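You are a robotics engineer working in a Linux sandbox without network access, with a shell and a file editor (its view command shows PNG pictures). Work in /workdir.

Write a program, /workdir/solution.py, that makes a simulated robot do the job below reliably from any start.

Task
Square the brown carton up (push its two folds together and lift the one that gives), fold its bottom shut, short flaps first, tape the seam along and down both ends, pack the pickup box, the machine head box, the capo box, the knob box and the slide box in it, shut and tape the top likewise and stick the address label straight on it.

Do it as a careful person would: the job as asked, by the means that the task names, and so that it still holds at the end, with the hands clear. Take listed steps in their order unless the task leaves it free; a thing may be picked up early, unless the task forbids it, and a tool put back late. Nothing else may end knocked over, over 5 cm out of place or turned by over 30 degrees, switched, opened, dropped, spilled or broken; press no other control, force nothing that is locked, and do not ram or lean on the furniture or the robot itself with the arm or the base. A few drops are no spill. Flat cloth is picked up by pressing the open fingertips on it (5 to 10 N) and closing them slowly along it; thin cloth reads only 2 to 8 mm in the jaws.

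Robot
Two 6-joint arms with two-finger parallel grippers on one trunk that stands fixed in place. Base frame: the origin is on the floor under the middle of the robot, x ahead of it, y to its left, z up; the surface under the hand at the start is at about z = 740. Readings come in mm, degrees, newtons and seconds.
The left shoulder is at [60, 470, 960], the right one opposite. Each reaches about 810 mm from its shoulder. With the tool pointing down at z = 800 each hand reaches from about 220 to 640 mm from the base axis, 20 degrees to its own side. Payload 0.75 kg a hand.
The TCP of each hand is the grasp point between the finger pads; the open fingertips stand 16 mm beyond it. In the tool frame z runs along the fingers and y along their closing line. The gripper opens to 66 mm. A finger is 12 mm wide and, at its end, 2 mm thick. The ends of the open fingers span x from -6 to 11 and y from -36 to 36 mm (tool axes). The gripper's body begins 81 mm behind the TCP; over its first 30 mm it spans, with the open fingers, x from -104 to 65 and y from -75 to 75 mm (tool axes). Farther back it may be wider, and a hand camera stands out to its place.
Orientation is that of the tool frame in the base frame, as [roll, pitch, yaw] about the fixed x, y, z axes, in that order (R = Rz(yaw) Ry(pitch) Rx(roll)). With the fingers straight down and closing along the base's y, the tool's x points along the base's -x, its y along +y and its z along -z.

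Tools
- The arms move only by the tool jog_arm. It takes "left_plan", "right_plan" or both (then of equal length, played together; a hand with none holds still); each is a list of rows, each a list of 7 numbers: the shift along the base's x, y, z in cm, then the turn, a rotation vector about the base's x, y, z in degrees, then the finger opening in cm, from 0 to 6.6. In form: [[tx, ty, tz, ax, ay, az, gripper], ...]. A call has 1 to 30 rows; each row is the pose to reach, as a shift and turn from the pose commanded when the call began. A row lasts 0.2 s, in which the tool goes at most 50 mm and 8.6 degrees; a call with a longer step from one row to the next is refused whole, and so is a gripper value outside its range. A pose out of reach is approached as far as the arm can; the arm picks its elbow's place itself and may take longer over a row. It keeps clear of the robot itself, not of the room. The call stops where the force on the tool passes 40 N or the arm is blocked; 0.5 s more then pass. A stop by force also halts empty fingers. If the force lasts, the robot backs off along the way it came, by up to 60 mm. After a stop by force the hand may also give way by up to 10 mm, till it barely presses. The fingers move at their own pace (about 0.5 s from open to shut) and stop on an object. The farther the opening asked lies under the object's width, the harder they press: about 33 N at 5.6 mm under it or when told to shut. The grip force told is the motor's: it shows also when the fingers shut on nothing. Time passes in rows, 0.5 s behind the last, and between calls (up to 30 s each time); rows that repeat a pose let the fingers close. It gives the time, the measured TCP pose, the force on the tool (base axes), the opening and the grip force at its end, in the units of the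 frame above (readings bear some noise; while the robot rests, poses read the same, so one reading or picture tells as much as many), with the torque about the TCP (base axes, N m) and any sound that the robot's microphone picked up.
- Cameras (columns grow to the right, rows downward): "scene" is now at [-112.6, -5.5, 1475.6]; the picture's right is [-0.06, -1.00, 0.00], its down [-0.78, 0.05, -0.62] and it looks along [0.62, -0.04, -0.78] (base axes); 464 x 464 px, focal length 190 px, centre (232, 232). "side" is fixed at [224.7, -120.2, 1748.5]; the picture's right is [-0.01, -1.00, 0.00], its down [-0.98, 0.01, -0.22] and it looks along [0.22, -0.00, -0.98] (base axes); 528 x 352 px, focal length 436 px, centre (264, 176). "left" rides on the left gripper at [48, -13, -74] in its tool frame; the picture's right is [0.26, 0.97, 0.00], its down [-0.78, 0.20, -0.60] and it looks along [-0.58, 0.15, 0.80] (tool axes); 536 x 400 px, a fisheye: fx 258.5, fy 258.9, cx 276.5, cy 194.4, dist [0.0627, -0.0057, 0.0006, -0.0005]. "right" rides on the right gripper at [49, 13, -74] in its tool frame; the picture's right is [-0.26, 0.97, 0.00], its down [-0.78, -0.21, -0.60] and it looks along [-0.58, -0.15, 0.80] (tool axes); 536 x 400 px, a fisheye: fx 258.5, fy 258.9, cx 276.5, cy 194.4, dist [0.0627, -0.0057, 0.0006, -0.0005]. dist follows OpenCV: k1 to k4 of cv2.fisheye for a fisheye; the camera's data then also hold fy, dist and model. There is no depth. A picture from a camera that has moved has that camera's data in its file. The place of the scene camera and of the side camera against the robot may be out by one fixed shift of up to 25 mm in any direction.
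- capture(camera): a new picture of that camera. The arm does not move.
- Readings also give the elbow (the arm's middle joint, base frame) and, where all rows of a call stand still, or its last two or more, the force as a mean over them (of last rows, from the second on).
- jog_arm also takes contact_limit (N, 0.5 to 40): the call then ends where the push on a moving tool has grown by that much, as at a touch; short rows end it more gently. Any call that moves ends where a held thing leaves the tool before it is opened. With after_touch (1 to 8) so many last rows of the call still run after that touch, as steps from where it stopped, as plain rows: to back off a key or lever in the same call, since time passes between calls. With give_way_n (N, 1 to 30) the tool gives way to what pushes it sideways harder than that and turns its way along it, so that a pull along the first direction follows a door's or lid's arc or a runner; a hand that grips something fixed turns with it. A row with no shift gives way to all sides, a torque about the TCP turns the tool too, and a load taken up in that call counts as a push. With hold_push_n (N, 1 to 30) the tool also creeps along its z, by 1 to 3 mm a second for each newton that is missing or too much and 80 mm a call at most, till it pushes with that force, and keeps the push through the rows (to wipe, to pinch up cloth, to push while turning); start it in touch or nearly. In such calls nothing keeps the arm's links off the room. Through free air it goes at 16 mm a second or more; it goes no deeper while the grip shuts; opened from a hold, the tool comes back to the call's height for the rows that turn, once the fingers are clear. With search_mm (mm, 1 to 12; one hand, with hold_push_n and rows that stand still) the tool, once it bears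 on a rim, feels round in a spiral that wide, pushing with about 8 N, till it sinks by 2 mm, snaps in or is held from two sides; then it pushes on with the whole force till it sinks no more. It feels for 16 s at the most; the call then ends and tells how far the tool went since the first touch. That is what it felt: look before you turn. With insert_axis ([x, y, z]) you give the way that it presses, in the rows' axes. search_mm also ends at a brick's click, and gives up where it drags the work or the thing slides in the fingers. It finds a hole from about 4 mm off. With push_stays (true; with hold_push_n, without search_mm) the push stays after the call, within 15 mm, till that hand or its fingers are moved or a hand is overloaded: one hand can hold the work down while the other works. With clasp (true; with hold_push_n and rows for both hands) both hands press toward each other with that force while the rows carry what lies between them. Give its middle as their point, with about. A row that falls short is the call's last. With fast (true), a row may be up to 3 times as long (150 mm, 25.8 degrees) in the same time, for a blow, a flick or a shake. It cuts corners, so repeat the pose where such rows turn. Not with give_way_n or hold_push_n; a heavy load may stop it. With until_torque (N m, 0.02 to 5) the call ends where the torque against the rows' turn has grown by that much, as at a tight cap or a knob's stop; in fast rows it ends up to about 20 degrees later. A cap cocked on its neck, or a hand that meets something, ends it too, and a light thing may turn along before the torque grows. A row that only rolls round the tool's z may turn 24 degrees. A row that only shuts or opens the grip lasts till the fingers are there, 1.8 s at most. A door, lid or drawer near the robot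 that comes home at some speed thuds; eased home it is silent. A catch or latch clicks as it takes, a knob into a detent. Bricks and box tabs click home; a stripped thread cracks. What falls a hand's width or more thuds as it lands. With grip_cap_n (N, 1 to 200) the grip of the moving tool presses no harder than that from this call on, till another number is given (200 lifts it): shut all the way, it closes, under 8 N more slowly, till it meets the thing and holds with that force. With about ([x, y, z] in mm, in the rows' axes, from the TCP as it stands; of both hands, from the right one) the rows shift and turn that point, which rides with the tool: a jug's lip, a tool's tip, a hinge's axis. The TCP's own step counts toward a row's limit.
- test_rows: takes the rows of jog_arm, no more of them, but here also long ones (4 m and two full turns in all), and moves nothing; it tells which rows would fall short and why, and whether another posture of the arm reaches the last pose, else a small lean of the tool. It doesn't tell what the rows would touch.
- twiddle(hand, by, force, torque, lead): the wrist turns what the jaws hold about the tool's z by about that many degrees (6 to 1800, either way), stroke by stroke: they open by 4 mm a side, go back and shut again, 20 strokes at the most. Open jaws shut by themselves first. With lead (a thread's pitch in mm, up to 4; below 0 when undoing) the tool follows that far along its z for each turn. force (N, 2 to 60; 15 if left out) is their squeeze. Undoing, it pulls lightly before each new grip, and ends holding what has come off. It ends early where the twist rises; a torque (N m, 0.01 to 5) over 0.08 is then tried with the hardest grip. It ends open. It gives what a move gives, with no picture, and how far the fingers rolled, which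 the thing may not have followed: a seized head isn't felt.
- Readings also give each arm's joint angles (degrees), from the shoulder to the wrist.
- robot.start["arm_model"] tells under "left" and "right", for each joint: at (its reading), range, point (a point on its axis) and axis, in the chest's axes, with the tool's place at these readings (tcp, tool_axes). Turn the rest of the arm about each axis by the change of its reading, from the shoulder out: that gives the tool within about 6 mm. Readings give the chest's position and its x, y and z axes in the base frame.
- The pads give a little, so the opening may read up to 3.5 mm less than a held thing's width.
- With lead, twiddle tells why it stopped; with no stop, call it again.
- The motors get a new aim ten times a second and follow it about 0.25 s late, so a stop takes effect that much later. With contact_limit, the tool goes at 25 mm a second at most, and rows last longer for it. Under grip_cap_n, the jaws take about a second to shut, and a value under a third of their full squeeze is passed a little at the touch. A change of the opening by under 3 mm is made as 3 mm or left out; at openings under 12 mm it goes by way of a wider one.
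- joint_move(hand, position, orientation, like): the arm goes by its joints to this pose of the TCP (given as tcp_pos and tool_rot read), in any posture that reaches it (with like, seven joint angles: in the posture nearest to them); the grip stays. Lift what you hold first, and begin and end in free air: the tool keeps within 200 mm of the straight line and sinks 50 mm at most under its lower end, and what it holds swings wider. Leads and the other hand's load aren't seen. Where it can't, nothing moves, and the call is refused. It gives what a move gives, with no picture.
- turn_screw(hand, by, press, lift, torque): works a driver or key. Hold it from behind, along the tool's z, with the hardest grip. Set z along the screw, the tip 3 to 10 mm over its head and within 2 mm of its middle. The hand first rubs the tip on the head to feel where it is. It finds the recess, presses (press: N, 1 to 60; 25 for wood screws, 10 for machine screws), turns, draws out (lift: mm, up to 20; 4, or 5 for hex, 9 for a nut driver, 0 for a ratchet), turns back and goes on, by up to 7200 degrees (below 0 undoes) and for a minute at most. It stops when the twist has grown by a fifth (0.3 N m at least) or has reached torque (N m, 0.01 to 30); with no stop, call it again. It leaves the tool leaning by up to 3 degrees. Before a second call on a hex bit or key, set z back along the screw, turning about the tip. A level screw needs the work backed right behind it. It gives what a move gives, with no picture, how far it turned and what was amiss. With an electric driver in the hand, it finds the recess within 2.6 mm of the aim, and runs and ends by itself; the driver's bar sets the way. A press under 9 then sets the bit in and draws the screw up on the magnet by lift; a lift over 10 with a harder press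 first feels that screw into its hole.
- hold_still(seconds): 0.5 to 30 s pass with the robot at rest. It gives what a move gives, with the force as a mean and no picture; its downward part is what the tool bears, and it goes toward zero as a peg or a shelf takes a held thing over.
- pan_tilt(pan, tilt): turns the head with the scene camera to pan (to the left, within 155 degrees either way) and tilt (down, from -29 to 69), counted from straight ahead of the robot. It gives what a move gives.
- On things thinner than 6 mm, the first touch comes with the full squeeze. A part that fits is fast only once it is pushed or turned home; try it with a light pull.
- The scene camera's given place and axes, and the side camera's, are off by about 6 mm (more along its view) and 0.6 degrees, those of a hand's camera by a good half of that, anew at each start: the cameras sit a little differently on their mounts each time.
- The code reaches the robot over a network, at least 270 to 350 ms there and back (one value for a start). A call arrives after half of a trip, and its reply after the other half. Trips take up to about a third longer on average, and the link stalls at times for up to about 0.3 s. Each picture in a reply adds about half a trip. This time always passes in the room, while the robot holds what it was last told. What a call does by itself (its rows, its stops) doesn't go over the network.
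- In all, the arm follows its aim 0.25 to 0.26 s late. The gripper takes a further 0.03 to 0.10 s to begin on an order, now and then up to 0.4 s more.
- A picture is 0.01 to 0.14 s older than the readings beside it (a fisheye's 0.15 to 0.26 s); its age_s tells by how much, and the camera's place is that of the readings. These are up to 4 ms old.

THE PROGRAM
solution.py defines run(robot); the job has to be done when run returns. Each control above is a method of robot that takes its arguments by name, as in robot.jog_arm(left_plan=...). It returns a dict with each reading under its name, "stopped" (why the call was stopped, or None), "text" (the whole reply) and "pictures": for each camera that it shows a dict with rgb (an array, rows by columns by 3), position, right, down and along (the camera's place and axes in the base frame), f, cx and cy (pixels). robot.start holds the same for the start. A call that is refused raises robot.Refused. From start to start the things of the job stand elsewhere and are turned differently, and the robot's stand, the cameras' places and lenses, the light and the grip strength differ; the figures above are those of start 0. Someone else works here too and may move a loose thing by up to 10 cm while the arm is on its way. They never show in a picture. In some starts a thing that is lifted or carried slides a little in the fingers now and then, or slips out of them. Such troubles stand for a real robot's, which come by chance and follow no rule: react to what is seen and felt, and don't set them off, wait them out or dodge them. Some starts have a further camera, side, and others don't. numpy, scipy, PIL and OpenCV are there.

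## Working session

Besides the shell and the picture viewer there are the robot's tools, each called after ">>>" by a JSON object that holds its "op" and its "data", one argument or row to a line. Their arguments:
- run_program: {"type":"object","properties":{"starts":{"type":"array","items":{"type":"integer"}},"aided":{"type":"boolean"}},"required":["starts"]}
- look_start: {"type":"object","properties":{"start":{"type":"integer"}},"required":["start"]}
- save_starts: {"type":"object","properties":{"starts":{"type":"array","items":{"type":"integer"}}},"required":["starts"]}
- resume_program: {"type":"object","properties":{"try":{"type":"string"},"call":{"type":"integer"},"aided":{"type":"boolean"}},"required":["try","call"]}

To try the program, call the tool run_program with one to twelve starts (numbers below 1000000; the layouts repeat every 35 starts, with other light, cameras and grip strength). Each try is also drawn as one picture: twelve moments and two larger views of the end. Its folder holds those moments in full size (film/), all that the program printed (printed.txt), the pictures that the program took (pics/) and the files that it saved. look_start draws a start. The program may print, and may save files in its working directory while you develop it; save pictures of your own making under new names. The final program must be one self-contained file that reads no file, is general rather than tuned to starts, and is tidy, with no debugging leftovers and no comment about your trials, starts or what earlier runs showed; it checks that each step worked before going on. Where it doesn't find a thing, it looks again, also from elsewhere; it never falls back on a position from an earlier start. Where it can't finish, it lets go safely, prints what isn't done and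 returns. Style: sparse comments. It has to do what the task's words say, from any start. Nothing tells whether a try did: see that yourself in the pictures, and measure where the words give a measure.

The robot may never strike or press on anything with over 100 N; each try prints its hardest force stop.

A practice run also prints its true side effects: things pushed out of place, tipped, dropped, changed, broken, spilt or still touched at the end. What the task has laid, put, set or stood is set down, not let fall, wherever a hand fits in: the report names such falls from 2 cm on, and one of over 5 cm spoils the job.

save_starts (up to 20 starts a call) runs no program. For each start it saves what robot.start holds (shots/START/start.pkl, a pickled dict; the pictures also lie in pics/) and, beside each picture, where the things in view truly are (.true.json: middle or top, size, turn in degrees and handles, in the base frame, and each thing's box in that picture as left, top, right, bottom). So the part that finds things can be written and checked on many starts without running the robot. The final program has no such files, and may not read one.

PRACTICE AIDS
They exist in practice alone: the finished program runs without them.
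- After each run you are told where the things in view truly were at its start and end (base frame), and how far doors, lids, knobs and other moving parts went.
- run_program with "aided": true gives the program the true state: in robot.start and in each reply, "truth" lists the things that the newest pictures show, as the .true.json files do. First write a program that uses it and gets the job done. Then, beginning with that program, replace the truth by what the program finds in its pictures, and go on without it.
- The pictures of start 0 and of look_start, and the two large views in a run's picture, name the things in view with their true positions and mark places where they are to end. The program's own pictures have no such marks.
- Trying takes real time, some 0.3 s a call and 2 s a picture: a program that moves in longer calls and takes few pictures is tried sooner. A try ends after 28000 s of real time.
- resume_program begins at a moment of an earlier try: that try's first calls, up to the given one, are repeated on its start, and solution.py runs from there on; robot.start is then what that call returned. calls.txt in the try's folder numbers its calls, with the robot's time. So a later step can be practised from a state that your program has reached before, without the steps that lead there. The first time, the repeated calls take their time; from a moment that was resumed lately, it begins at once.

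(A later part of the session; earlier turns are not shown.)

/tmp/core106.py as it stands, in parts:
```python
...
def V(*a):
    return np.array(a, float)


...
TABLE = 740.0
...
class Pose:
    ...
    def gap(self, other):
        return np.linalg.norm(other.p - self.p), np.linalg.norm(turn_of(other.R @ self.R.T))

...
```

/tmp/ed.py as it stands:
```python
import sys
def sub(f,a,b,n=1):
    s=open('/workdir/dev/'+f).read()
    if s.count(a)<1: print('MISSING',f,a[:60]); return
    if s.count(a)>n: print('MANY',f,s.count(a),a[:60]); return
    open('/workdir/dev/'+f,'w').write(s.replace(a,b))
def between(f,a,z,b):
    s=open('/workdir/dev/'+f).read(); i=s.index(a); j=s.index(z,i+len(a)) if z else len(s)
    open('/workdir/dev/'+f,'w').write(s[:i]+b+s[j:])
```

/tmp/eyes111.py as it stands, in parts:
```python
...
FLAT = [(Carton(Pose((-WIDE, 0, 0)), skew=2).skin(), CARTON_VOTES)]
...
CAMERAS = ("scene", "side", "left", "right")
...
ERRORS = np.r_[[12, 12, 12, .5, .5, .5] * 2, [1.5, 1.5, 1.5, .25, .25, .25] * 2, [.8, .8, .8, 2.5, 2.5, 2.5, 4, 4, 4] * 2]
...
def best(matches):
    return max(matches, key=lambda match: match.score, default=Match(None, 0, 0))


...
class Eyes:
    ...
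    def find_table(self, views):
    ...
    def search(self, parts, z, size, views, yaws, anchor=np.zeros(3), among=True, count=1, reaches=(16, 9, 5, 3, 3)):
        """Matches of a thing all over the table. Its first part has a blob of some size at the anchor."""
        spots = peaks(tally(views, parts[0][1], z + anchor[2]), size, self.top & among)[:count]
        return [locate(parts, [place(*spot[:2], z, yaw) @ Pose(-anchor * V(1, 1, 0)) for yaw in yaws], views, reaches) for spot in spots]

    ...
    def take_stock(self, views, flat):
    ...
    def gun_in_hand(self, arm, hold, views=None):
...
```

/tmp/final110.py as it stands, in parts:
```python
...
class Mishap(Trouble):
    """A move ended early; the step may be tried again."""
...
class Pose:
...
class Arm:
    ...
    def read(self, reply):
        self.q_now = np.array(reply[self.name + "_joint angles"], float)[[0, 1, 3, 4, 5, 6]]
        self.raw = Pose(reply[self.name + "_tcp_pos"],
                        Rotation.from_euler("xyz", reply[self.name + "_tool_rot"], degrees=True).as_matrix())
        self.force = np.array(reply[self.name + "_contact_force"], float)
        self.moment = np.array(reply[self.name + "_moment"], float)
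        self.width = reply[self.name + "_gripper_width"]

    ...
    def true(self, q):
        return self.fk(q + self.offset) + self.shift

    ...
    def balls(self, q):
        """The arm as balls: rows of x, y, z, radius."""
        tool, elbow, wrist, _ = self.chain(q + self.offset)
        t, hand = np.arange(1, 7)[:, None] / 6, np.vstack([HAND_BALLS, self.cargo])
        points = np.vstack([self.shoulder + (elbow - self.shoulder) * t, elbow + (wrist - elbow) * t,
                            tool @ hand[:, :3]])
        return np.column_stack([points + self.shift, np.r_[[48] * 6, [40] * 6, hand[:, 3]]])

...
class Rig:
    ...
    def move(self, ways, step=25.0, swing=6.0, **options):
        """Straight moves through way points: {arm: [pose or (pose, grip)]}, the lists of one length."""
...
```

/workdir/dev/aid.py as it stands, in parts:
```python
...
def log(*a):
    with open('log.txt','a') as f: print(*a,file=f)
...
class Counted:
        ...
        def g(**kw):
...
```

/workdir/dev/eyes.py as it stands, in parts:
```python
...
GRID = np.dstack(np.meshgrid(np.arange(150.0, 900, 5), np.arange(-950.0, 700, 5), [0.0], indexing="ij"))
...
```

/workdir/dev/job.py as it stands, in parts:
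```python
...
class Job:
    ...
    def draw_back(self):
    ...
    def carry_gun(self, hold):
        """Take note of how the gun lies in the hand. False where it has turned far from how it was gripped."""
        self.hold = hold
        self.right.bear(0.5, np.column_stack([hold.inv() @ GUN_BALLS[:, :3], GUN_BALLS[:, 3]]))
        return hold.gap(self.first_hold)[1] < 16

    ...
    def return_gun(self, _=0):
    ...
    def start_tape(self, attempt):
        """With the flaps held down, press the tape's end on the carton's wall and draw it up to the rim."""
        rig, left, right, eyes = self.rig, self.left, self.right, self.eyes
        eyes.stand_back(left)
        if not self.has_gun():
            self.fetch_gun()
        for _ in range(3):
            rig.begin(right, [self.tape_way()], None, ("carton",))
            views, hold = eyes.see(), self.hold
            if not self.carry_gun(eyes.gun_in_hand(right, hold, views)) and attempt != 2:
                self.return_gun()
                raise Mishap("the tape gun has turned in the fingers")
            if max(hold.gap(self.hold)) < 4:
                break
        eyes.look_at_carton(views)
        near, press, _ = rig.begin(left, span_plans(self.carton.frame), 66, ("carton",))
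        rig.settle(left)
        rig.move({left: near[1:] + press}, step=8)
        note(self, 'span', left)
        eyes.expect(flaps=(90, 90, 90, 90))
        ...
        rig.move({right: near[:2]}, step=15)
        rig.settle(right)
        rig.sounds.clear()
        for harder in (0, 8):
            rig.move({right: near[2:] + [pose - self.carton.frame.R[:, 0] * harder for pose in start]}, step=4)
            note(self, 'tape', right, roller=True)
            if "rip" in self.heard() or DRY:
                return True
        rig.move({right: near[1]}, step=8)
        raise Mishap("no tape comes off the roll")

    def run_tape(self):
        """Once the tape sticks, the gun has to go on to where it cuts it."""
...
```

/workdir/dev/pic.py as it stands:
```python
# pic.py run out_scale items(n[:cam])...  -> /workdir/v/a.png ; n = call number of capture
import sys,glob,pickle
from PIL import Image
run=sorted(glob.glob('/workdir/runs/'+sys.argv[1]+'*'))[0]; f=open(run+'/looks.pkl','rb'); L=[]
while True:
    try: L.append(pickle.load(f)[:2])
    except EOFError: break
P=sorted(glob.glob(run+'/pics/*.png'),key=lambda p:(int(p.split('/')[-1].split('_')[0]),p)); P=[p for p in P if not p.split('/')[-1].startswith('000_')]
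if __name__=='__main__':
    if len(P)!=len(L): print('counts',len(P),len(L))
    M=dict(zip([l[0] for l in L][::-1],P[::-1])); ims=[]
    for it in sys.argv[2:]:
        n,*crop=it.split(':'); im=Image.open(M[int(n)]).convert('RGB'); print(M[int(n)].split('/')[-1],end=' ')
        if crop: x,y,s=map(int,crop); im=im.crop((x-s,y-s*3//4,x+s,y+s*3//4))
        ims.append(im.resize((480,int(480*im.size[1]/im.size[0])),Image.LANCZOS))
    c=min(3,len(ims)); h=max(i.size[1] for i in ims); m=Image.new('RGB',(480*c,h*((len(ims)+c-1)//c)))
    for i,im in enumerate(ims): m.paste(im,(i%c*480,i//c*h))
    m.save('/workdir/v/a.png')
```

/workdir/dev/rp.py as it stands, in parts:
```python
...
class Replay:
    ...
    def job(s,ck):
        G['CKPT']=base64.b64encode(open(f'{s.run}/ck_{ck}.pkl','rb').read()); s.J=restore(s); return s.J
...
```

```bash
cd /workdir; grep -h "no tape\|doesn't take\|has turned" runs/1{07,08,09,10,11}*/printed.txt | sort | uniq -c; grep -l "no tape" runs/1{05,06,07,08,09,10,11}*/printed.txt; awk '/===== 5/,/===== 6/' runs/111_start112/log.txt | /tmp/f 200 | grep -v "^begin\|^tape.*zzz" | cut -c1-190 | head -75
```

```text
      4 trying again: no tape comes off the roll
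      2 trying again: the tape doesn't take
      1 trying again: the tape gun has turned in the fingers
runs/110_start105/printed.txt
runs/111_start112/printed.txt
===== 5 tape the bottom t 657.9 call 352
 see gun #355 62/2 [ 508.1 -667.2 769. ] -14 
 see gun #360 127/10 [ 507.8 -667.6 769. ] -14 err[-2.2 -2.6 0. ] 0.3 
 see gun #365 131/14 [ 507.9 -667.7 769. ] -14 err[-2.1 -2.7 0. ] 0.3 
gun gripped #367 r e[-2. 0.7 -0.4] F[-4. -2.2 2.6] w22 | C[326, -229, 871] yaw-51 tilt90 bbf=45.6 fbf=52.9 lbf=88.8 lw=87.6 
STOP stopped in row 8 (right hand): the held thing left the tool; the commanded pose is now the measured one []
MISHAP stopped in row 8 (right hand): the held thing left the tool; the commanded pose is now the measured one
RESYNC right True [-10.2 3.5 -19.2]
 see gun #374 75/1 [ 500.5 -693.1 769. ] -4 
 rests [(187, 63), (24, 169), (63, 241), (120, 123)] [(178, 67), (35, 154), (86, 207), (123, 115)]
 see gun #381 187/63 [ 501. -694. 769.] -5 [0. 0. 1.]
 see gun #387 137/2 [ 501. -693.6 769. ] -4 err[-2. -1.6 0. ] -0.0 
 see gun #392 126/2 [ 500. -693.7 769. ] -4 err[-3. -1.7 0. ] 0.1 
gun gripped #394 r e[ 0.5 -0.2 0.7] F[-2.7 -1. 2.3] w22 | C[326, -229, 871] yaw-51 tilt90 bbf=45.6 fbf=52.9 lbf=88.8 lw=87.6 
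hoisted #396 r e[ 1.1 -1.4 -2. ] F[-0.6 -1.1 -6.7] w22 | C[326, -229, 871] yaw-51 tilt90 bbf=45.6 fbf=52.9 lbf=88.8 lw=87.6 
 see gun #401 266/78 [ 564. -365.6 1084.1] 145 err[-2. -5.6 -2.9] -0.9 [22.4 3.7]
 see gun #406 265/73 [ 550.2 -378.3 1083.8] 131 err[-1.8 -5.3 -3.2] -1.3 [0.8 0.4]
 see carton #406 137/11 [ 390.8 -183.2 922. ] -51 S skew 88(87.6) flaps [87. 69. 53. 46.]([88.8, 88.7, 52.9, 45.6]) err[-0.4 -3.5] 0.2
span #409 l e[ 6. 1. 32.5] F[ 3.4 -1.6 14.7] w66 | C[326, -229, 871] yaw-51 tilt90 bbf=90 fbf=89.5 lbf=89.7 lw=87.6 rbf=89.7 
 see carton #413 94/2 [ 390.1 -182.9 922. ] -51 S skew 88(87.6) flaps [90. 89. 90. 90.]([89.7, 89.7, 89.8, 90.0]) err[-1. -3.2] 0.2
tape #416 r e[ 5.5 -2.3 -1.5] F[ 4.1 1.8 -8.1] w24 roller[106.7 -3.4 -37.9] 0rip | C[326, -229, 871] yaw-51 tilt90 bbf=90.1 fbf=90 lbf=89.8 lw=87.6 rbf=89.8 
tape #417 r e[ 5.9 -2.7 -1.4] F[ 3.8 -0.1 -8.2] w24 roller[ 99.6 -4.2 -38.1] 0rip | C[326, -229, 871] yaw-51 tilt90 bbf=90.1 fbf=90.1 lbf=89.8 lw=87.6 rbf=89.8 
MISHAP no tape comes off the roll
 see gun #425 246/63 [ 543.6 -383.3 1081.2] 153 err[-2.4 -5.3 -2.8] -1.0 [1.1 6. ]
 see gun #430 237/70 [ 547.9 -377.4 1084.5] 131 err[-1.1 -5.4 -3.5] -0.8 [1.1 0.5]
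 see carton #430 128/8 [ 390.4 -183.3 922. ] -51 S skew 88(87.6) flaps [90. 79. 53. 60.]([88.8, 88.8, 52.8, 52.8]) err[ 0.2 -3.6] -0.9
span #435 l e[ 4.9 -1.4 32.5] F[ 3.4 -0.9 14.5] w66 | C[325, -229, 871] yaw-50 tilt90 bbf=90 fbf=89.5 lbf=89.7 lw=87.6 rbf=89.7 
 see carton #439 90/7 [ 390.4 -183.5 922. ] -51 S skew 88(87.6) flaps [90. 88. 90. 90.]([89.7, 89.7, 89.9, 90.0]) err[ 0.8 -4.6] -1.0
tape #444 r e[ 5.7 -1.4 -1. ] F[ 3.9 -0.7 -7.6] w24 roller[108.6 -1.9 -38.1] 0rip | C[325, -229, 871] yaw-50 tilt90 bbf=90.2 fbf=90.2 lbf=89.9 lw=87.6 rbf=89.9 
tape #445 r e[ 6.1 -1.6 -1. ] F[ 3.6 0.9 -6.7] w24 roller[101.4 -1.7 -38.2] 0rip | C[325, -229, 871] yaw-50 tilt90 bbf=90.3 fbf=90.2 lbf=90 lw=87.6 rbf=90 
MISHAP no tape comes off the roll
 see gun #453 263/61 [ 540.4 -385.9 1078.6] 167 err[-2.6 -5.9 -3.4] -1.1 [ 2.7 10.3]
 see gun #459 136/25 [ 466.6 -704.9 940.4] 18 err[-3.4 -1.9 -2.6] 3.3 [ 5.7 14.3]
gun down #467 r e[-1. 1. 3.3] F[-3.8 -3.5 5.4] w22 | C[325, -229, 871] yaw-50 tilt90 bbf=52.9 fbf=52.8 lbf=88.8 lw=87.6 
MISHAP the tape gun has turned in the fingers
MISHAP the tape doesn't take
 see carton #476 156/4 [ 389.7 -182.9 922. ] -51 S skew 88(87.6) flaps [90. 73. 51. 53.]([88.8, 88.8, 52.8, 52.9]) err[-0.3 -3.5] -0.8
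TAPE [0.01, 0.12, -0.01, 0.08, 0.07, -0.01, 0.0] [90. 72.9 51.3 52.8]
 see carton #480 159/5 [ 389.8 -182.8 922. ] -51 S skew 88(87.6) flaps [89. 75. 53. 53.]([88.8, 88.8, 52.8, 52.9]) err[-0.1 -3.5] -0.9
 see gun #483 73/2 [ 507.5 -665.8 769. ] -14 
 see gun #487 123/10 [ 507.2 -666.3 769. ] -14 err[-2.8 -2.3 0. ] -0.3 
 see gun #492 123/18 [ 507.6 -666.4 769. ] -14 err[-2.4 -2.4 0. ] -0.4 
gun gripped #494 r e[ 0.4 1.8 -1.5] F[-3.2 -2.2 2.3] w22 | C[325, -229, 871] yaw-50 tilt90 bbf=52.9 fbf=52.8 lbf=88.8 lw=87.6 
hoisted #496 r e[ 0.3 -1.1 -1. ] F[-0.3 -0.4 -6.5] w22 | C[325, -229, 871] yaw-50 tilt90 bbf=52.9 fbf=52.8 lbf=88.8 lw=87.6 
 see gun #502 242/65 [ 550.9 -373.7 1081.1] 114 err[-2.1 -5.7 -2.9] -0.6 [2.9 4.8]
 see gun #507 231/65 [ 547. -378. 1085.5] 132 err[-1. -6. -3.5] -0.2 [0.9 0.7]
 see carton #507 132/13 [ 389.8 -183.3 922. ] -51 S skew 88(87.6) flaps [89. 68. 53. 53.]([88.8, 88.8, 52.8, 52.9]) err[-0.3 -3.8] -0.9
span #512 l e[ 5.1 0.1 32.7] F[ 2.4 -0.8 14.3] w66 | C[325, -229, 871] yaw-50 tilt90 bbf=90 fbf=89.3 lbf=89.7 lw=87.6 rbf=89.7 
 see carton #516 96/5 [ 389.8 -183.3 922. ] -51 S skew 88(87.6) flaps [90. 90. 90. 90.]([89.7, 89.7, 89.8, 90.0]) err[-0.2 -4. ] -0.8
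TEXT 521 heard: rip
tape #521 r e[13. -5.5 -0.8] F[ 7.1 0.9 -8.6] w23 roller[119.3 -7.1 -39. ] 1rip | C[325, -229, 871] yaw-50 tilt90 bbf=90.3 fbf=90.2 lbf=90 lw=87.6 rbf=90 
tape #522 r e[12.3 -5.1 -2.1] F[ 7.3 0.2 -7.2] w23 roller[119. -5.4 -11.5] 2rip | C[325, -229, 871] yaw-50 tilt90 bbf=90.3 fbf=90.2 lbf=90 lw=87.6 rbf=90 
tape #523 r e[ 2.2 -1. -1.7] F[-2.3 -3.6 -6.8] w23 roller[120.4 -2.6 1.3] 2rip | C[325, -229, 871] yaw-50 tilt90 bbf=90.3 fbf=90.2 lbf=90 lw=87.6 rbf=90 
tape #524 r e[ 0.2 -0.7 -1.3] F[-4.2 -3.9 -7.7] w22 roller[124.2 -1. 12.7] 2rip | C[325, -229, 871] yaw-50 tilt90 bbf=90.3 fbf=90.2 lbf=90 lw=87.6 rbf=90 
tape #525 r e[ 1.3 -0.2 -0.4] F[-0.8 1.2 -6.6] w22 roller[122.9 -1.3 21.3] 2rip | C[325, -229, 871] yaw-50 tilt90 bbf=90.3 fbf=90.2 lbf=90 lw=87.6 rbf=90 
tape #526 r e[ 1. -1. -0.] F[ 3.7 4.6 -1.6] w22 roller[112.3 -1. 20.8] 2rip | C[325, -229, 871] yaw-50 tilt90 bbf=90.3 fbf=90.2 lbf=90 lw=87.6 rbf=90 
tape #527 r e[-0.8 -0.6 10.4] F[3. 3.7 4.2] w22 roller[104.8 4.6 13.7] 3rip | C[325, -229, 871] yaw-50 tilt90 bbf=90.3 fbf=90.3 lbf=90 lw=87.6 rbf=90 
TEXT 528 heard: rip, rip
tape #528 r e[ 0.3 -1.6 10.1] F[2.9 4.8 4.3] w22 roller[31.1 3.5 13.7] 5rip | C[325, -229, 871] yaw-50 tilt90 bbf=90.3 fbf=90.3 lbf=90 lw=87.6 rbf=90 
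RESYNC left False [ 3. -0.4 -14.2]
 see carton #536 98/2 [ 390.2 -182.8 922. ] -50 S skew 88(87.6) flaps [89. 90. 85. 90.]([90.0, 90.0, 90.3, 90.2]) err[ 0.7 -4.1] -0.4
steady #540 l e[ 4.9 -0.9 25.6] F[ 4. 0. 15.] w22 | C[325, -229, 871] yaw-50 tilt90 bbf=90.2 fbf=90.3 lbf=90 lw=87.6 rbf=90 
TEXT 541 heard: rip, rip, rip
tape #542 r e[ 4.2 0.5 11.9] F[ 2.8 -2.9 3.6] w22 roller[-34.4 6.4 15.1] 8rip | C[325, -229, 871] yaw-50 tilt90 bbf=90.2 fbf=90.3 lbf=90 lw=87.6 rbf=90 
tape #543 r e[3.1 1.8 8.1] F[ 4.5 -3.1 -0.7] w22 roller[-93.8 4.7 13. ] 11rip | C[325, -229, 871] yaw-50 tilt90 bbf=90.3 fbf=90.3 lbf=90 lw=87.6 rbf=90 
tape #544 r e[1.9 1.6 6.7] F[ 6.4 -4.1 -1.3] w22 roller[-118.5 2.7 11.7] 12rip | C[325, -229, 871] yaw-50 tilt90 bbf=90.3 fbf=90.3 lbf=90 lw=87.6 rbf=90 
tape #545 r e[ 0.4 1. -0.3] F[ 7.8 -4.4 -5.1] w22 roller[-142. 0.7 -0.1] 12rip | C[325, -229, 871] yaw-50 tilt90 bbf=90.3 fbf=90.3 lbf=90 lw=87.6 rbf=90 
tape #546 r e[-2.5 -1.1 -1.4] F[ 0.2 -1.1 -3.2] w22 roller[-136.3 -0.8 -5.2] 12rip | C[325, -229, 871] yaw-50 tilt90 bbf=90.3 fbf=90.3 lbf=90 lw=87.6 rbf=90 
tape #547 r e[-6.4 -2.4 2.8] F[-12.2 5.3 -3.6] w22 roller[-132.6 1.6 -4.6] 13rip | C[325, -229, 871] yaw-50 tilt90 bbf=90.3 fbf=90.3 lbf=90 lw=87.6 rbf=90 
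tape #548 r e[-8.5 -4.1 0.6] F[-13.7 4.7 -3.8] w23 roller[-125.6 0.5 -11. ] 14rip | C[325, -229, 871] yaw-50 tilt90 bbf=90.3 fbf=90.3 lbf=90 lw=87.6 rbf=90 
tape #549 r e[-8.3 -4.2 0.7] F[-14.7 5. -4. ] w23 roller[-125.4 0.5 -10.9] 14rip | C[326, -229, 871] yaw-50 tilt90 bbf=90.3 fbf=90.3 lbf=90 lw=87.6 rbf=90 
tape #550 r e[-6.8 -3.5 -2.5] F[-7.1 0.2 -1.6] w23 roller[-121.5 -0.5 -27.6] 1rip | C[333, -232, 871] yaw-48 tilt90 bbf=90.3.8 fbf=90.3 lbf=90 lw=87.6 
tape #551 r e[-8.8 -3.8 -2.2] F[-7. 0.2 -1. ] w23 roller[-120.6 0.5 -47.4] 1rip | C[334, -233, 871] yaw-48 tilt90 bbf=90.3.8 fbf=90.3 lbf=90 lw=87.6 
tape #552 r e[-0.2 -0.9 -2.2] F[ 7. -5.2 -4.5] w23 roller[-151.7 -1.6 -44. ] 1rip | C[334, -233, 871] yaw-48 tilt90 bbf=90.3.8 fbf=90.2 lbf=90 lw=87.6 
tape #553 r e[-0.5 -1.4 -1.2] F[-6. 3.5 -3.1] w23 roller[-182.8 -1.9 -2.1] 1rip | C[334, -233, 871] yaw-48 tilt90 bbf=90.3.8 fbf=90.2 lbf=90 lw=87.6 
```

```bash
cd /workdir; cat > /tmp/h.py <<'E'
import re,glob
rows=[]
for f in sorted(glob.glob('runs/1[01][0-9]_*/log.txt')):
    L=open(f).read().split('\n'); cur=None
    for l in L:
        if l.startswith('hoisted'): cur=[f.split('/')[1],[],None]; rows.append(cur)
        m=re.search(r'see gun .*\[\s*([\d.]+)\s+([\d.]+)\s*\]\s*$',l)
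        if m and cur and cur[2] is None: cur[1].append((float(m[1]),float(m[2])))
        if l.startswith('tape') and cur and cur[2] is None:
            cur[2]=(re.search(r' w(\d+)',l)[1],re.search(r'roller\[\s*([-\d.]+)',l)[1],re.search(r'(\d+)rip',l)[1])
import numpy as np
ok=[r for r in rows if r[1] and r[2]]
print(len(ok), np.percentile([r[1][0][0] for r in ok],[50,75,90,95]), np.percentile([r[1][0][1] for r in ok],[50,75,90,95]))
for r in ok:
    if max(g[0] for g in r[1])>7 or r[2][2]=='0' or int(r[2][0])>23: print(r)
E
python3 /tmp/h.py | head -50
```

```text
65 [4.2  5.3  6.56 7.24] [1.3  1.6  2.46 3.62]
['106_start14', [(6.0, 2.1), (0.9, 0.8)], ('24', '116.4', '2')]
['106_start33', [(2.9, 2.4)], ('24', '116.2', '1')]
['106_start4', [(6.5, 1.5), (1.7, 0.7)], ('24', '116.8', '2')]
['106_start6', [(3.4, 0.7)], ('24', '120.1', '3')]
['107_start26', [(7.3, 1.4), (1.4, 0.5)], ('23', '115.1', '1')]
['107_start33', [(4.6, 3.3), (2.2, 0.3)], ('24', '117.8', '2')]
['111_start103', [(4.2, 1.3), (1.4, 0.4)], ('24', '117.8', '2')]
['111_start109', [(9.5, 1.2), (0.4, 0.1)], ('24', '117.2', '2')]
['111_start111', [(10.3, 7.5), (0.4, 0.4)], ('23', '116.8', '1')]
['111_start112', [(22.4, 3.7), (0.8, 0.4)], ('24', '106.7', '0')]
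['111_start113', [(3.5, 1.5)], ('24', '118.9', '3')]
['111_start115', [(6.1, 1.3), (1.2, 0.4)], ('24', '116.6', '2')]
```

```bash
cd /workdir; cat > /tmp/e2.py <<'E'
exec(open('/tmp/ed.py').read())
sub('job.py','''            if not self.carry_gun(eyes.gun_in_hand(right, hold, views)) and attempt != 2:
                self.return_gun()
                raise Mishap("the tape gun has turned in the fingers")''','''            straight = self.carry_gun(eyes.gun_in_hand(right, hold, views))
            if (not straight or self.hold.gap(self.first_hold)[0] > 14) and attempt != 2:
                self.return_gun()
                raise Mishap("the tape gun has shifted in the fingers")''')
sub('job.py','''        rig.move({right: near[1]}, step=8)
        raise Mishap("no tape comes off the roll")''','''        rig.move({right: near[1]}, step=8)
        self.draw_back()
        self.return_gun()
        raise Mishap("no tape comes off the roll")''')
E
python3 /tmp/e2.py; cat runs/111_start103/printed.txt | cut -c1-200; grep -n "STOP\|TRAVEL MISS\|=====" runs/111_start103/log.txt | cut -c1-220 | head -40
```

```text
trying again: the right arm doesn't get where it is sent
trying again: stopped in row 10 (right hand): the force on the tool passed its limit at 40 N (the readings are from after the stop); the commanded pose is now the measured one
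trying again: stopped in row 10 (right hand): the force on the tool passed its limit at 40 N (the readings are from after the stop); the commanded pose is now the measured one
1:===== 0 find the things t 0.0 call 0
11:STOP stopped in row 23 (right hand): the force on the tool passed its limit at 61 N (the readings are from after the stop); the commanded pose is now the measured one []
12:TRAVEL MISS right stopped in row 23 (right hand): the force on the tool passed its limit at 61 N (the readings are from after the stop); the commanded pose is now the measured one [-39.1 -14.1 113.5 -38.5  67.4 107.9]
13:STOP stopped in row 4 (right hand): the force on the tool passed its limit at 47 N (the readings are from after the stop); the commanded pose is now the measured one []
14:TRAVEL MISS right stopped in row 4 (right hand): the force on the tool passed its limit at 47 N (the readings are from after the stop); the commanded pose is now the measured one [-38.  -14.1 114.4 -42.1  67.2 104. ] 
15:STOP stopped in row 4 (right hand): the force on the tool passed its limit at 47 N (the readings are from after the stop); the commanded pose is now the measured one []
16:TRAVEL MISS right stopped in row 4 (right hand): the force on the tool passed its limit at 47 N (the readings are from after the stop); the commanded pose is now the measured one [-37.  -14.2 115.2 -45.4  67.   99.6] 
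25:===== 1 make room t 520.6 call 192
168:===== 2 square the carton up t 867.9 call 404
185:STOP stopped in row 10 (right hand): the force on the tool passed its limit at 40 N (the readings are from after the stop); the commanded pose is now the measured one []
206:STOP stopped in row 10 (right hand): the force on the tool passed its limit at 40 N (the readings are from after the stop); the commanded pose is now the measured one []
241:STOP stopped in row 4 (right hand): the held thing left the tool; the commanded pose is now the measured one []
252:===== 3 stand it bottom up t 1137.5 call 541
272:===== 4 fold the bottom shut t 1178.6 call 562
307:===== 5 tape the bottom t 1256.1 call 595
366:===== 6 turn it on its side t 1443.4 call 686
396:===== 7 stand it upright t 1481.0 call 705
422:===== 8 spread the flaps t 1520.9 call 722
449:===== 9 pack the boxes t 1553.0 call 740
591:===== 10 fold the top shut t 2103.7 call 1083
617:===== 11 tape the top t 2185.1 call 1119
675:===== 12 stick the label on t 2371.8 call 1213
```

```bash
cd /workdir; sed -n 1,25p runs/111_start103/log.txt | cut -c1-330 | sed 's/the force on the tool passed its limit//; s/(the readings are.*measured one//'; sed -n '/def survey/,/def find_table/p' dev/eyes.py; sed -n '/def facing/,/def stand_back/p' dev/eyes.py; grep -n "joint angles\|tcp_pos" runs/111_start103/calls.txt | head -3; head -30 runs/111_start103/calls.txt | cut -c1-140
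```

```text
===== 0 find the things t 0.0 call 0
begin aim left 2.0 [0] 20 [ 31.6  -1.   99.6  39.6  64.3 -67.4]
begin aim right 2.6 [0] 20 [ -22.9   -8.2   99.1   32.1  102.7 -103.8]
begin aim left 1.6 [0] 20 [ 31.6  -1.   99.6  39.6  64.3 -67.4]
begin aim right 2.4 [0] 20 [ -22.9   -8.2   99.1   32.1  102.7 -103.8]
begin aim left 0.8 [0] 20 [ 23.6  -5.  103.8  41.3  69.8 -80.5]
begin aim right 1.7 [6] 20 [-50.1 -16.3 114.9  46.9  97.7 147.1]
begin aim left 1.8 [0] 20 [ 34.6   1.3  96.4  40.   63.4 -72.3]
TEXT 131 stops so far: 1, the hardest at 61 N
TEXT 131 stopped in row 23 (right hand):  at 61 N 
STOP stopped in row 23 (right hand):  at 61 N  []
TRAVEL MISS right stopped in row 23 (right hand):  at 61 N  [-39.1 -14.1 113.5 -38.5  67.4 107.9] [ -26.7  -11.6  109.5 -154.4  -80.5   62.7]
STOP stopped in row 4 (right hand):  at 47 N  []
TRAVEL MISS right stopped in row 4 (right hand):  at 47 N  [-38.  -14.1 114.4 -42.1  67.2 104. ] [ -26.7  -11.6  109.5 -154.4  -80.5   62.7]
STOP stopped in row 4 (right hand):  at 47 N  []
TRAVEL MISS right stopped in row 4 (right hand):  at 47 N  [-37.  -14.2 115.2 -45.4  67.   99.6] [ -26.7  -11.6  109.5 -154.4  -80.5   62.7]
MISHAP the right arm doesn't get where it is sent
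begin aim right 2.2 [6] 20 [-36.9 -26.9 124.2  49.5  89.3 155.6]
RESYNC right True [-3.8  1.1 -0.9]
RESYNC left True [ 1.5 -2.6 -8.6]
begin aim left 1.4 [0] 20 [ 34.6   1.3  96.4  40.   63.4 -72.3]
begin aim right 1.3 [0] 20 [ -20.9  -10.7  101.    33.1  101.3 -101.9]
stock 0.97 [(634, 29), (103, 13), (220, 33), (254, 0), (378, 1), (218, 0), (300, 10)]
CHECKPOINT 1 192
===== 1 make room t 520.6 call 192
    def survey(self):
        """Find the things, the errors of the arms and cameras, and the free room."""
        self.room.update(low=(Pose((500, 0, 760)), (600, 2000, 200)), tall=(Pose((850, 0, 870)), (440, 2000, 280)))
        self.stand_back()
        for _ in range(3):
            views = self.see()
            self.find_table(views[:len(self.fixed)])
            flat = best(self.search(FLAT, TABLE, 260, views[:len(self.fixed)], range(-120, 60, 30), reaches=(12, 8, 5, 3))).thing
            for arm in self.rig.arms:
                far = V(470, 170, TABLE) if arm.side > 0 else V(520, -560, TABLE)
                near, between, last = (flat.p + (far - flat.p) * share for share in (0.1, 0.5, 0.9))
                views += self.tour(arm, [near, between if arm.side > 0 else (flat.p + V(450, 100, TABLE)) / 2, last])
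                self.stand_back(arm)
            if self.take_stock(views, flat):
                del self.room["low"], self.room["tall"]
                return
        raise Trouble("not all things of the job are to be seen")

    def tour(self, arm, targets):
        """Pictures from a hand in many postures."""
        low, high = (V(200, -40, 990), V(500, 380, 1130)) if arm.side > 0 else (V(200, -620, 990), V(520, -60, 1130))
        other, dice, views = self.rig.other(arm), self.rig.dice, []
        for _ in range(400):
            eye, target = dice.uniform(low, high), targets[len(views) % len(targets)]
            if len(views) < 9 and np.linalg.norm(eye - target) < 480:
                pose = self.facing(arm, eye, target, 100 * len(views) + dice.uniform(-40, 40))
                cost, _, path = self.rig.choose(arm, [[[pose]]], (), other.balls(other.q))
                if cost < 8:
                    self.rig.travel(arm, path[0], 66)
                    views += self.see(arm.name)
        return views

    def find_table(self, views):
    def facing(self, arm, eye, target, roll):
        """The tool pose that puts a hand's camera at a point, with the target clear of the fingers."""
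        sight = Pose(self.lens[arm.name], axes(V(-0.3, 0.08 * arm.side, 0.95), x=EX))
        return Pose(eye, axes(target - eye, x=-EZ) @ Rz(roll)) @ sight.inv()

    def aim(self, arm, target, eyes):
        rolls = (0, 30, -30, 60, -60, 90, -90, 135, -135, 180)
        self.rig.begin(arm, [[[self.facing(arm, eye, target, roll)]] for eye in eyes for roll in rolls], 66)

    def stand_back(self, *arms):
1 4.1 s jog_arm
2 8.6 s jog_arm
3 8.9 s capture
4 9.5 s capture
5 10.1 s capture
6 10.7 s capture
7 13.2 s jog_arm
8 13.5 s capture
9 19.2 s jog_arm
10 19.5 s capture
11 22.2 s jog_arm
12 22.6 s capture
13 29.7 s jog_arm
14 30.0 s capture
15 35.1 s jog_arm
16 35.4 s capture
17 38.3 s jog_arm
18 38.6 s capture
19 41.2 s joint_move
20 45.5 s jog_arm
21 45.8 s capture
22 52.9 s jog_arm
23 55.7 s jog_arm
24 58.4 s joint_move
25 58.8 s capture
26 64.7 s jog_arm
27 65.0 s capture
28 69.4 s jog_arm
29 75.5 s jog_arm
30 75.8 s capture
```

```bash
cd /workdir; sed -n '/def take_stock/,/def put_gun/p' dev/eyes.py; sed -n '/def find_table/,/def search/p' dev/eyes.py; cat > /tmp/t.py <<'E'
exec(open('/workdir/dev/rp.py').read())
R=Replay('111_start103'); J=R.job(1); a=J.right
for q in ([-39.1,-14.1,113.5,-38.5,67.4,107.9],[-37.,-14.2,115.2,-45.4,67.,99.6]):
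    q=V(*q); print(a.true(q).p.round(), a.true(q).R[:,2].round(2)); B=a.balls(q); print(B[[5,11,12,13,14,15,16,17,18,21]].round())
print(J.room['wall'][0].p, GRID[J.eyes.top][:,1].min())
E
python3 /tmp/t.py; python3 dev/pic.py 111_start103 3 4
```

```text
    def take_stock(self, views, flat):
        for name in self.arms:
            self.nominal[name] = self.find_mount([view for view in views if view.name == name][::2])
        for attempt in range(6):
            self.errors = ERRORS * self.rig.dice.normal(size=len(ERRORS)) * min(attempt, 0.8)
            match = self.calibrate(views, [(flat, FLAT)], (70, 50, 35, 20, 12, 8, 4))
            if match.share > 0.87:
                break
        else:
            return False
        flat, = match.thing
        self.find_table(views)
        self.carton = self.last_seen = Carton(flat @ Pose((-WIDE, 0, 0)), skew=2)
        self.expect()
        found = [self.search_gun(views), self.search_label(views)]
        if min(match.share for match in found) < 0.5:
            return False
        self.put_gun(found[0].thing)
        self.put_label(found[1].thing)
        found += [self.search_box(name, BOXES[name], views) for name in BOXES]
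        if min(match.share for match in found) < 0.5:
            return False
        looks = [FLAT, GUN, STICKER] + [box_looks(name, size) for name, size in BOXES.items()]
        whole = self.calibrate(views, list(zip([flat] + [match.thing for match in found], looks)), (10, 5, 3, 3))
        flat, gun, label, *boxes = whole.thing
        self.expect(frame=flat @ Pose((-WIDE, 0, 0)))
        self.put_gun(gun)
        self.put_label(label)
        for name, box in zip(BOXES, boxes):
            self.put_box(name, box)
        log('stock', round(whole.share, 2), [(round(m.met), round(m.missed)) for m in found])
        if whole.share > 0.75:
            self.map_clutter(views)
        return whole.share > 0.75

    def map_clutter(self, views):
        """All that isn't seen to be empty, and is none of the job's things, is to be kept off."""
        top = ndimage.binary_erosion(self.top, iterations=3)
        self.free = top & (empty(views, GRID + EZ * TABLE) | self.under(("carton", "gun", "feeder", *BOXES), 24))
        solid, points = ndimage.binary_opening(top & ~self.free)[::2, ::2], [np.zeros((1, 3))]
        for height in range(5, 280, 10):
            level = GRID[::2, ::2] + EZ * (TABLE + height)
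            solid = solid & ~empty(views, level)
            points.append(level[ndimage.binary_opening(solid, np.ones((2, 2)))])
        self.room.clutter = cKDTree(np.vstack(points))
        self.free |= ~top & np.roll(self.free, -5, axis=0)

    def under(self, names, margin):
        """The part of the map that some of the room's blocks stand on."""
        return np.any([np.all(np.abs(pose.inv() @ GRID)[..., :2] < np.divide(size, 2)[:2] + margin, axis=2)
                       for name, (pose, size) in self.room.items() if name.startswith(names)], axis=0)

    def besides(self, *names):
        region = ndimage.binary_erosion(self.top, iterations=3) if self.free is None else ndimage.binary_dilation(self.free, iterations=4)
        return region & ~self.under(names, 5)

    # -- the gun and the label

    def put_gun(self, gun):
    def find_table(self, views):
        bare = ndimage.binary_opening(tally(views, votes([BARE], ()), TABLE) > 0.3, iterations=2)
        patches = ndimage.label(bare)[0]
        large = bare & (np.bincount(patches.ravel())[patches] > 300)
        if not large.any():
            raise Trouble("the table isn't to be seen")
        self.top = patch(GRID[large])
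        # The table's right end stands against a wall.
        self.room["wall"] = (Pose((300, min(GRID[large][:, 1].min(), -720) - 110, 1000)), (2000, 200, 1000))

    def search(self, parts, z, size, views, yaws, anchor=np.zeros(3), among=True, count=1, reaches=(16, 9, 5, 3, 3)):
[ 245. -768. 1062.] [-0.2 -0.6 -0.8]
[[  49. -460. 1268.   48.]
 [ 279. -646. 1216.   40.]
 [ 272. -670. 1186.   42.]
 [ 265. -695. 1155.   42.]
 [ 298. -739. 1152.   34.]
 [ 225. -679. 1120.   34.]
 [ 211. -734. 1204.   34.]
 [ 234. -724. 1172.   26.]
 [ 292. -695. 1092.   22.]
 [ 245. -771. 1056.   10.]]
[ 245. -773. 1067.] [-0.2 -0.7 -0.7]
[[  48. -460. 1268.   48.]
 [ 283. -637. 1208.   40.]
 [ 276. -664. 1180.   42.]
 [ 268. -691. 1152.   42.]
 [ 307. -730. 1145.   34.]
 [ 220. -685. 1125.   34.]
 [ 231. -735. 1212.   34.]
 [ 246. -724. 1175.   26.]
 [ 283. -691. 1085.   22.]
 [ 244. -776. 1062.   10.]]
[ 300. -890. 1000.] -780.0
004_scene.png 005_side.png 
```

View /workdir/v/a.png

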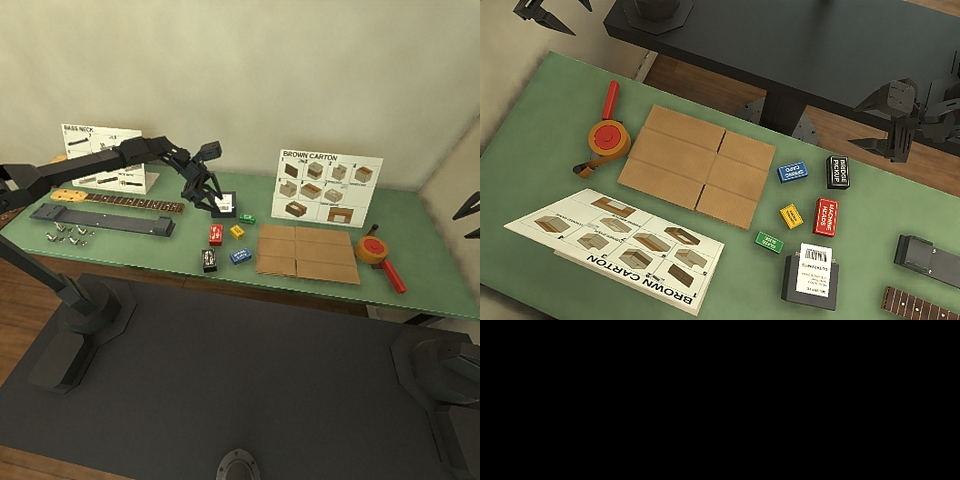

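```bash
cd /workdir; sed -n 1,20p dev/eyes.py; sed -n 73,103p dev/eyes.py; sed -n '/^class Eyes/,/def facing/p' dev/eyes.py; sed -n '/def search(/,/def take_stock/p' dev/eyes.py; for f in runs/111*/log.txt; do grep "===== 1 " $f | awk '{print $6}'; done | tr '\n' ' '
```

```text
# ---------------------------------------------------------------- finding the things

CARTON_VOTES, FINGER_VOTES = votes([BROWN], (BARE, PALE)), votes([DARK, HIDDEN], range(DARK))
LABEL_VOTES, GUN_VOTES = votes([PALE], (BARE, DARK, BROWN, ORANGE)), votes([RED, ORANGE])
BOX_KINDS = dict(zip(BOXES, (DARK, RED, BLUE, YELLOW, GREEN)))
# The looks of things: their parts as (faces, votes).
FLAT = [(Carton(Pose((-WIDE, 0, 0)), skew=2).skin(), CARTON_VOTES)]
GUN = [(gun_shape()[0], GUN_VOTES)]
WHOLE_GUN = [(np.vstack(gun_shape()), votes([RED, ORANGE, BROWN], (BARE, PALE)))]
STICKER = [(cuboid(LABEL)[:1], LABEL_VOTES)]
DISPENSER = STICKER + [(cuboid(FEEDER) + V(26, 0, -FEEDER[2] / 2), votes([DARK]))]
FINGERTIP = np.array([(-1.5, 0, 16), (8.7, 0.2, 16), (14.8, 15.5, -16), (-12.2, 2.7, -16)])
GRID = np.dstack(np.meshgrid(np.arange(150.0, 900, 5), np.arange(-950.0, 700, 5), [0.0], indexing="ij"))
CAMERAS = ("scene", "side", "left", "right")
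# How far the cameras' mounts, and the arms' joints and feet, may be off.
ERRORS = np.r_[[12, 12, 12, .5, .5, .5] * 2, [1.5, 1.5, 1.5, .25, .25, .25] * 2, [.8, .8, .8, 2.5, 2.5, 2.5, 4, 4, 4] * 2]


class Match:
    """Where a thing was found, and how much of its outline the pictures bear out and belie."""

    def __init__(self, thing, met, missed):
        self.thing, self.met, self.missed = thing, met, missed
        self.score, self.share = met - missed, met / (met + missed + 1)


def best(matches):
    return max(matches, key=lambda match: match.score, default=Match(None, 0, 0))


def locate(parts, guesses, views, reaches=(16, 9, 5, 3, 3)):
    """The best match of a thing that rests on something, from some first guesses."""
    def match(guess, reaches):
        x, met, missed = fit(lambda x: posed(slid(guess, x), parts), V(25, 25, 15), views, reaches)
        return Match(slid(guess, x), met, missed)
    if len(guesses) > 1:
        cover = lambda guess: sum(view.cover(*part) for view in views for part in posed(guess, parts))
        guesses = sorted(guesses, key=cover, reverse=True)[:max(2, len(guesses) // 3)]
        guesses = [best(match(guess, reaches[:-1]) for guess in guesses).thing]
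    return match(guesses[0], reaches)


def in_hand(parts, tool, hold, views, spread):
    """How a held thing has settled between the fingers: the tool in its frame."""
    moved = lambda x: hold @ Pose(x[:3], turn(x[3:])).inv()
    x, met, missed = fit(lambda x: posed(tool @ moved(x).inv(), parts), spread, views, (16, 12, 9, 5, 3, 3))
    return Match(moved(x), met, missed)


class Eyes:
    def __init__(self, rig):
        self.rig, self.room, self.arms = rig, rig.room, {arm.name: arm for arm in rig.arms}
        pictures = rig.robot.start["pictures"]
        self.tints = {name: table_tint(picture["rgb"]) for name, picture in pictures.items()}
        self.fixed = [name for name in CAMERAS[:2] if name in pictures]
        self.lens = {name: arm.raw.inv() @ V(*pictures[name]["position"]) for name, arm in self.arms.items()}
        self.mounts, self.errors = {name: Pose() for name in CAMERAS}, np.zeros(len(ERRORS))
        self.nominal = dict(self.mounts)
        self.boxes, self.sizes, self.ways = {}, dict(BOXES), {}
        self.carton = self.last_seen = self.label = self.gun = self.top = self.free = None
        self.aside = np.zeros(3)

    # -- cameras

    def see(self, *names):
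        views = []
        for name in names or (*self.fixed, *self.arms):
            view = View(name, self.rig.robot.capture(camera=name)["pictures"][name], self.tints[name])
            fingers, arm = (), self.arms.get(name)
            if arm:
                view.q, view.opening, view.tool = arm.q_now, arm.width, arm.raw
                fingers = arm.now @ both_fingers(FINGER, arm.width)
            self.seat(view)
            view.hide(np.vstack([other.balls(other.q_now)[:11 if other is arm else None] for other in self.rig.arms]), fingers)
            if self.top is not None:
                self.hide_floor(view)
            views.append(view)
        return views

    def hide_floor(self, view):
        ground = view.ground()
        view.kind[(view.kind == BROWN) & (ground[..., 0] < 420) & ~charted(self.top, ground)] = HIDDEN

    def seat(self, view):
        view.pose = view.given @ self.mounts[view.name]
        if view.name in self.arms:
            arm = self.arms[view.name]
            view.pose = arm.true(view.q) @ arm.fk(view.q).inv() @ view.pose

    def facing(self, arm, eye, target, roll):
    def search(self, parts, z, size, views, yaws, anchor=np.zeros(3), among=True, count=1, reaches=(16, 9, 5, 3, 3)):
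        """Matches of a thing all over the table. Its first part has a blob of some size at the anchor."""
        spots = peaks(tally(views, parts[0][1], z + anchor[2]), size, self.top & among)[:count]
        return [locate(parts, [place(*spot[:2], z, yaw) @ Pose(-anchor * V(1, 1, 0)) for yaw in yaws], views, reaches) for spot in spots]

    def find_mount(self, views):
        """Where a hand's camera sits against its fingertips."""
        views = [copy(view) for view in views]

        def model(x):
            for view in views:
                view.pose = view.tool.inv() @ view.given @ Pose(x[:3], turn(x[3:]))
            return [(both_fingers(FINGERTIP, views[0].opening), FINGER_VOTES)]
        x = fit(model, V(5, 5, 5, .15, .15, .15), views, (9, 5, 3, 2, 1))[0]
        return Pose(x[:3], turn(x[3:]))

    def calibrate(self, views, things, reaches):
        """Fit the errors of the cameras and arms together with the places of some things, each a (pose, parts)."""
        def model(x):
            for name, k in zip(CAMERAS, range(0, 24, 6)):
                self.mounts[name] = self.nominal[name] @ Pose(x[k:k + 3], turn(x[k + 3:k + 6]))
            for arm, k in zip(self.rig.arms, (24, 33)):
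                arm.offset, arm.shift = x[k:k + 6], x[k + 6:k + 9]
            for view in views:
                self.seat(view)
            return sum((posed(slid(pose, x[42 + 3 * k:]), parts) for k, (pose, parts) in enumerate(things)), [])
        x, met, missed = fit(model, np.r_[ERRORS, [20, 20, 5] * len(things)], views, reaches,
                             np.r_[self.errors, [0, 0, 0] * len(things)])
        self.errors = x[:42]
        return Match([slid(thing[0], x[42 + 3 * k:]) for k, thing in enumerate(things)], met, missed)

    def take_stock(self, views, flat):
520.6 157.8 125.3 139.2 126.7 133.7 149.0 142.2 148.6 115.3 125.5 140.1 
```

```bash
cd /workdir; cat > /tmp/t.py <<'E'
exec(open('/workdir/dev/rp.py').read())
R=Replay('111_start103'); J=R.job(1); E=J.eyes
ns=sorted(R.L); 
rounds=[]; 
for n in ns:
    if n>192: break
    if R.L[n][0]=='scene': rounds.append([])
    rounds[-1].append(n)
print([(r[0],r[-1],len(r)) for r in rounds])
import types
for r in rounds[:2]:
    E.mounts={n:Pose() for n in CAMERAS}; E.nominal=dict(E.mounts); E.errors=np.zeros(len(ERRORS)); E.top=E.free=None; E.boxes={}
    for a in J.rig.arms: a.offset,a.shift=np.zeros(6),np.zeros(3)
    for k in list(J.room):
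        if k not in('table','stand','mast'): del J.room[k]
    views=R.views(*r); E.find_table(views[:2]); print('wall',J.room['wall'][0].p)
    m=best(E.search(FLAT,TABLE,260,views[:2],range(-120,60,30),reaches=(12,8,5,3))); print('flat',m.thing.p.round(),round(m.thing.yaw),round(m.share,2))
    for f in ('calibrate','search_gun','search_label','search_box'):
        def wrapf(f=f,g=getattr(type(E),f)):
            def h(*a,**k):
                m=g(E,*a,**k); t=m.thing[0] if isinstance(m.thing,list) else m.thing; print('  ',f,round(m.met),round(m.missed),round(m.share,2),t and (t.p.round(),round(t.yaw))); return m
            return h
        setattr(E,f,wrapf())
    print(E.take_stock(views,m.thing))
E
python3 /tmp/t.py
```

```text
[(3, 50, 22), (52, 104, 22), (106, 129, 13), (136, 191, 22)]
wall [ 300. -875. 1000.]
flat [ 456. -298.  740.] -88 0.35
   calibrate 1224 261 0.82 (array([ 464., -223.,  740.]), -88)
   calibrate 1216 254 0.83 (array([ 463., -223.,  740.]), -88)
   calibrate 1217 262 0.82 (array([ 463., -223.,  740.]), -88)
   calibrate 1211 253 0.83 (array([ 463., -223.,  740.]), -88)
   calibrate 1216 260 0.82 (array([ 464., -223.,  740.]), -88)
   calibrate 1218 260 0.82 (array([ 463., -223.,  740.]), -88)
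False
wall [ 300. -875. 1000.]
flat [ 455. -296.  740.] -88 0.35
   calibrate 1111 325 0.77 (array([ 460., -223.,  740.]), -89)
   calibrate 1013 364 0.74 (array([ 432., -223.,  740.]), -90)
   calibrate 1131 328 0.77 (array([ 460., -223.,  740.]), -89)
   calibrate 1124 322 0.78 (array([ 460., -223.,  740.]), -89)
   calibrate 1023 364 0.74 (array([ 438., -223.,  740.]), -90)
   calibrate 1115 323 0.77 (array([ 460., -223.,  740.]), -89)
False
```

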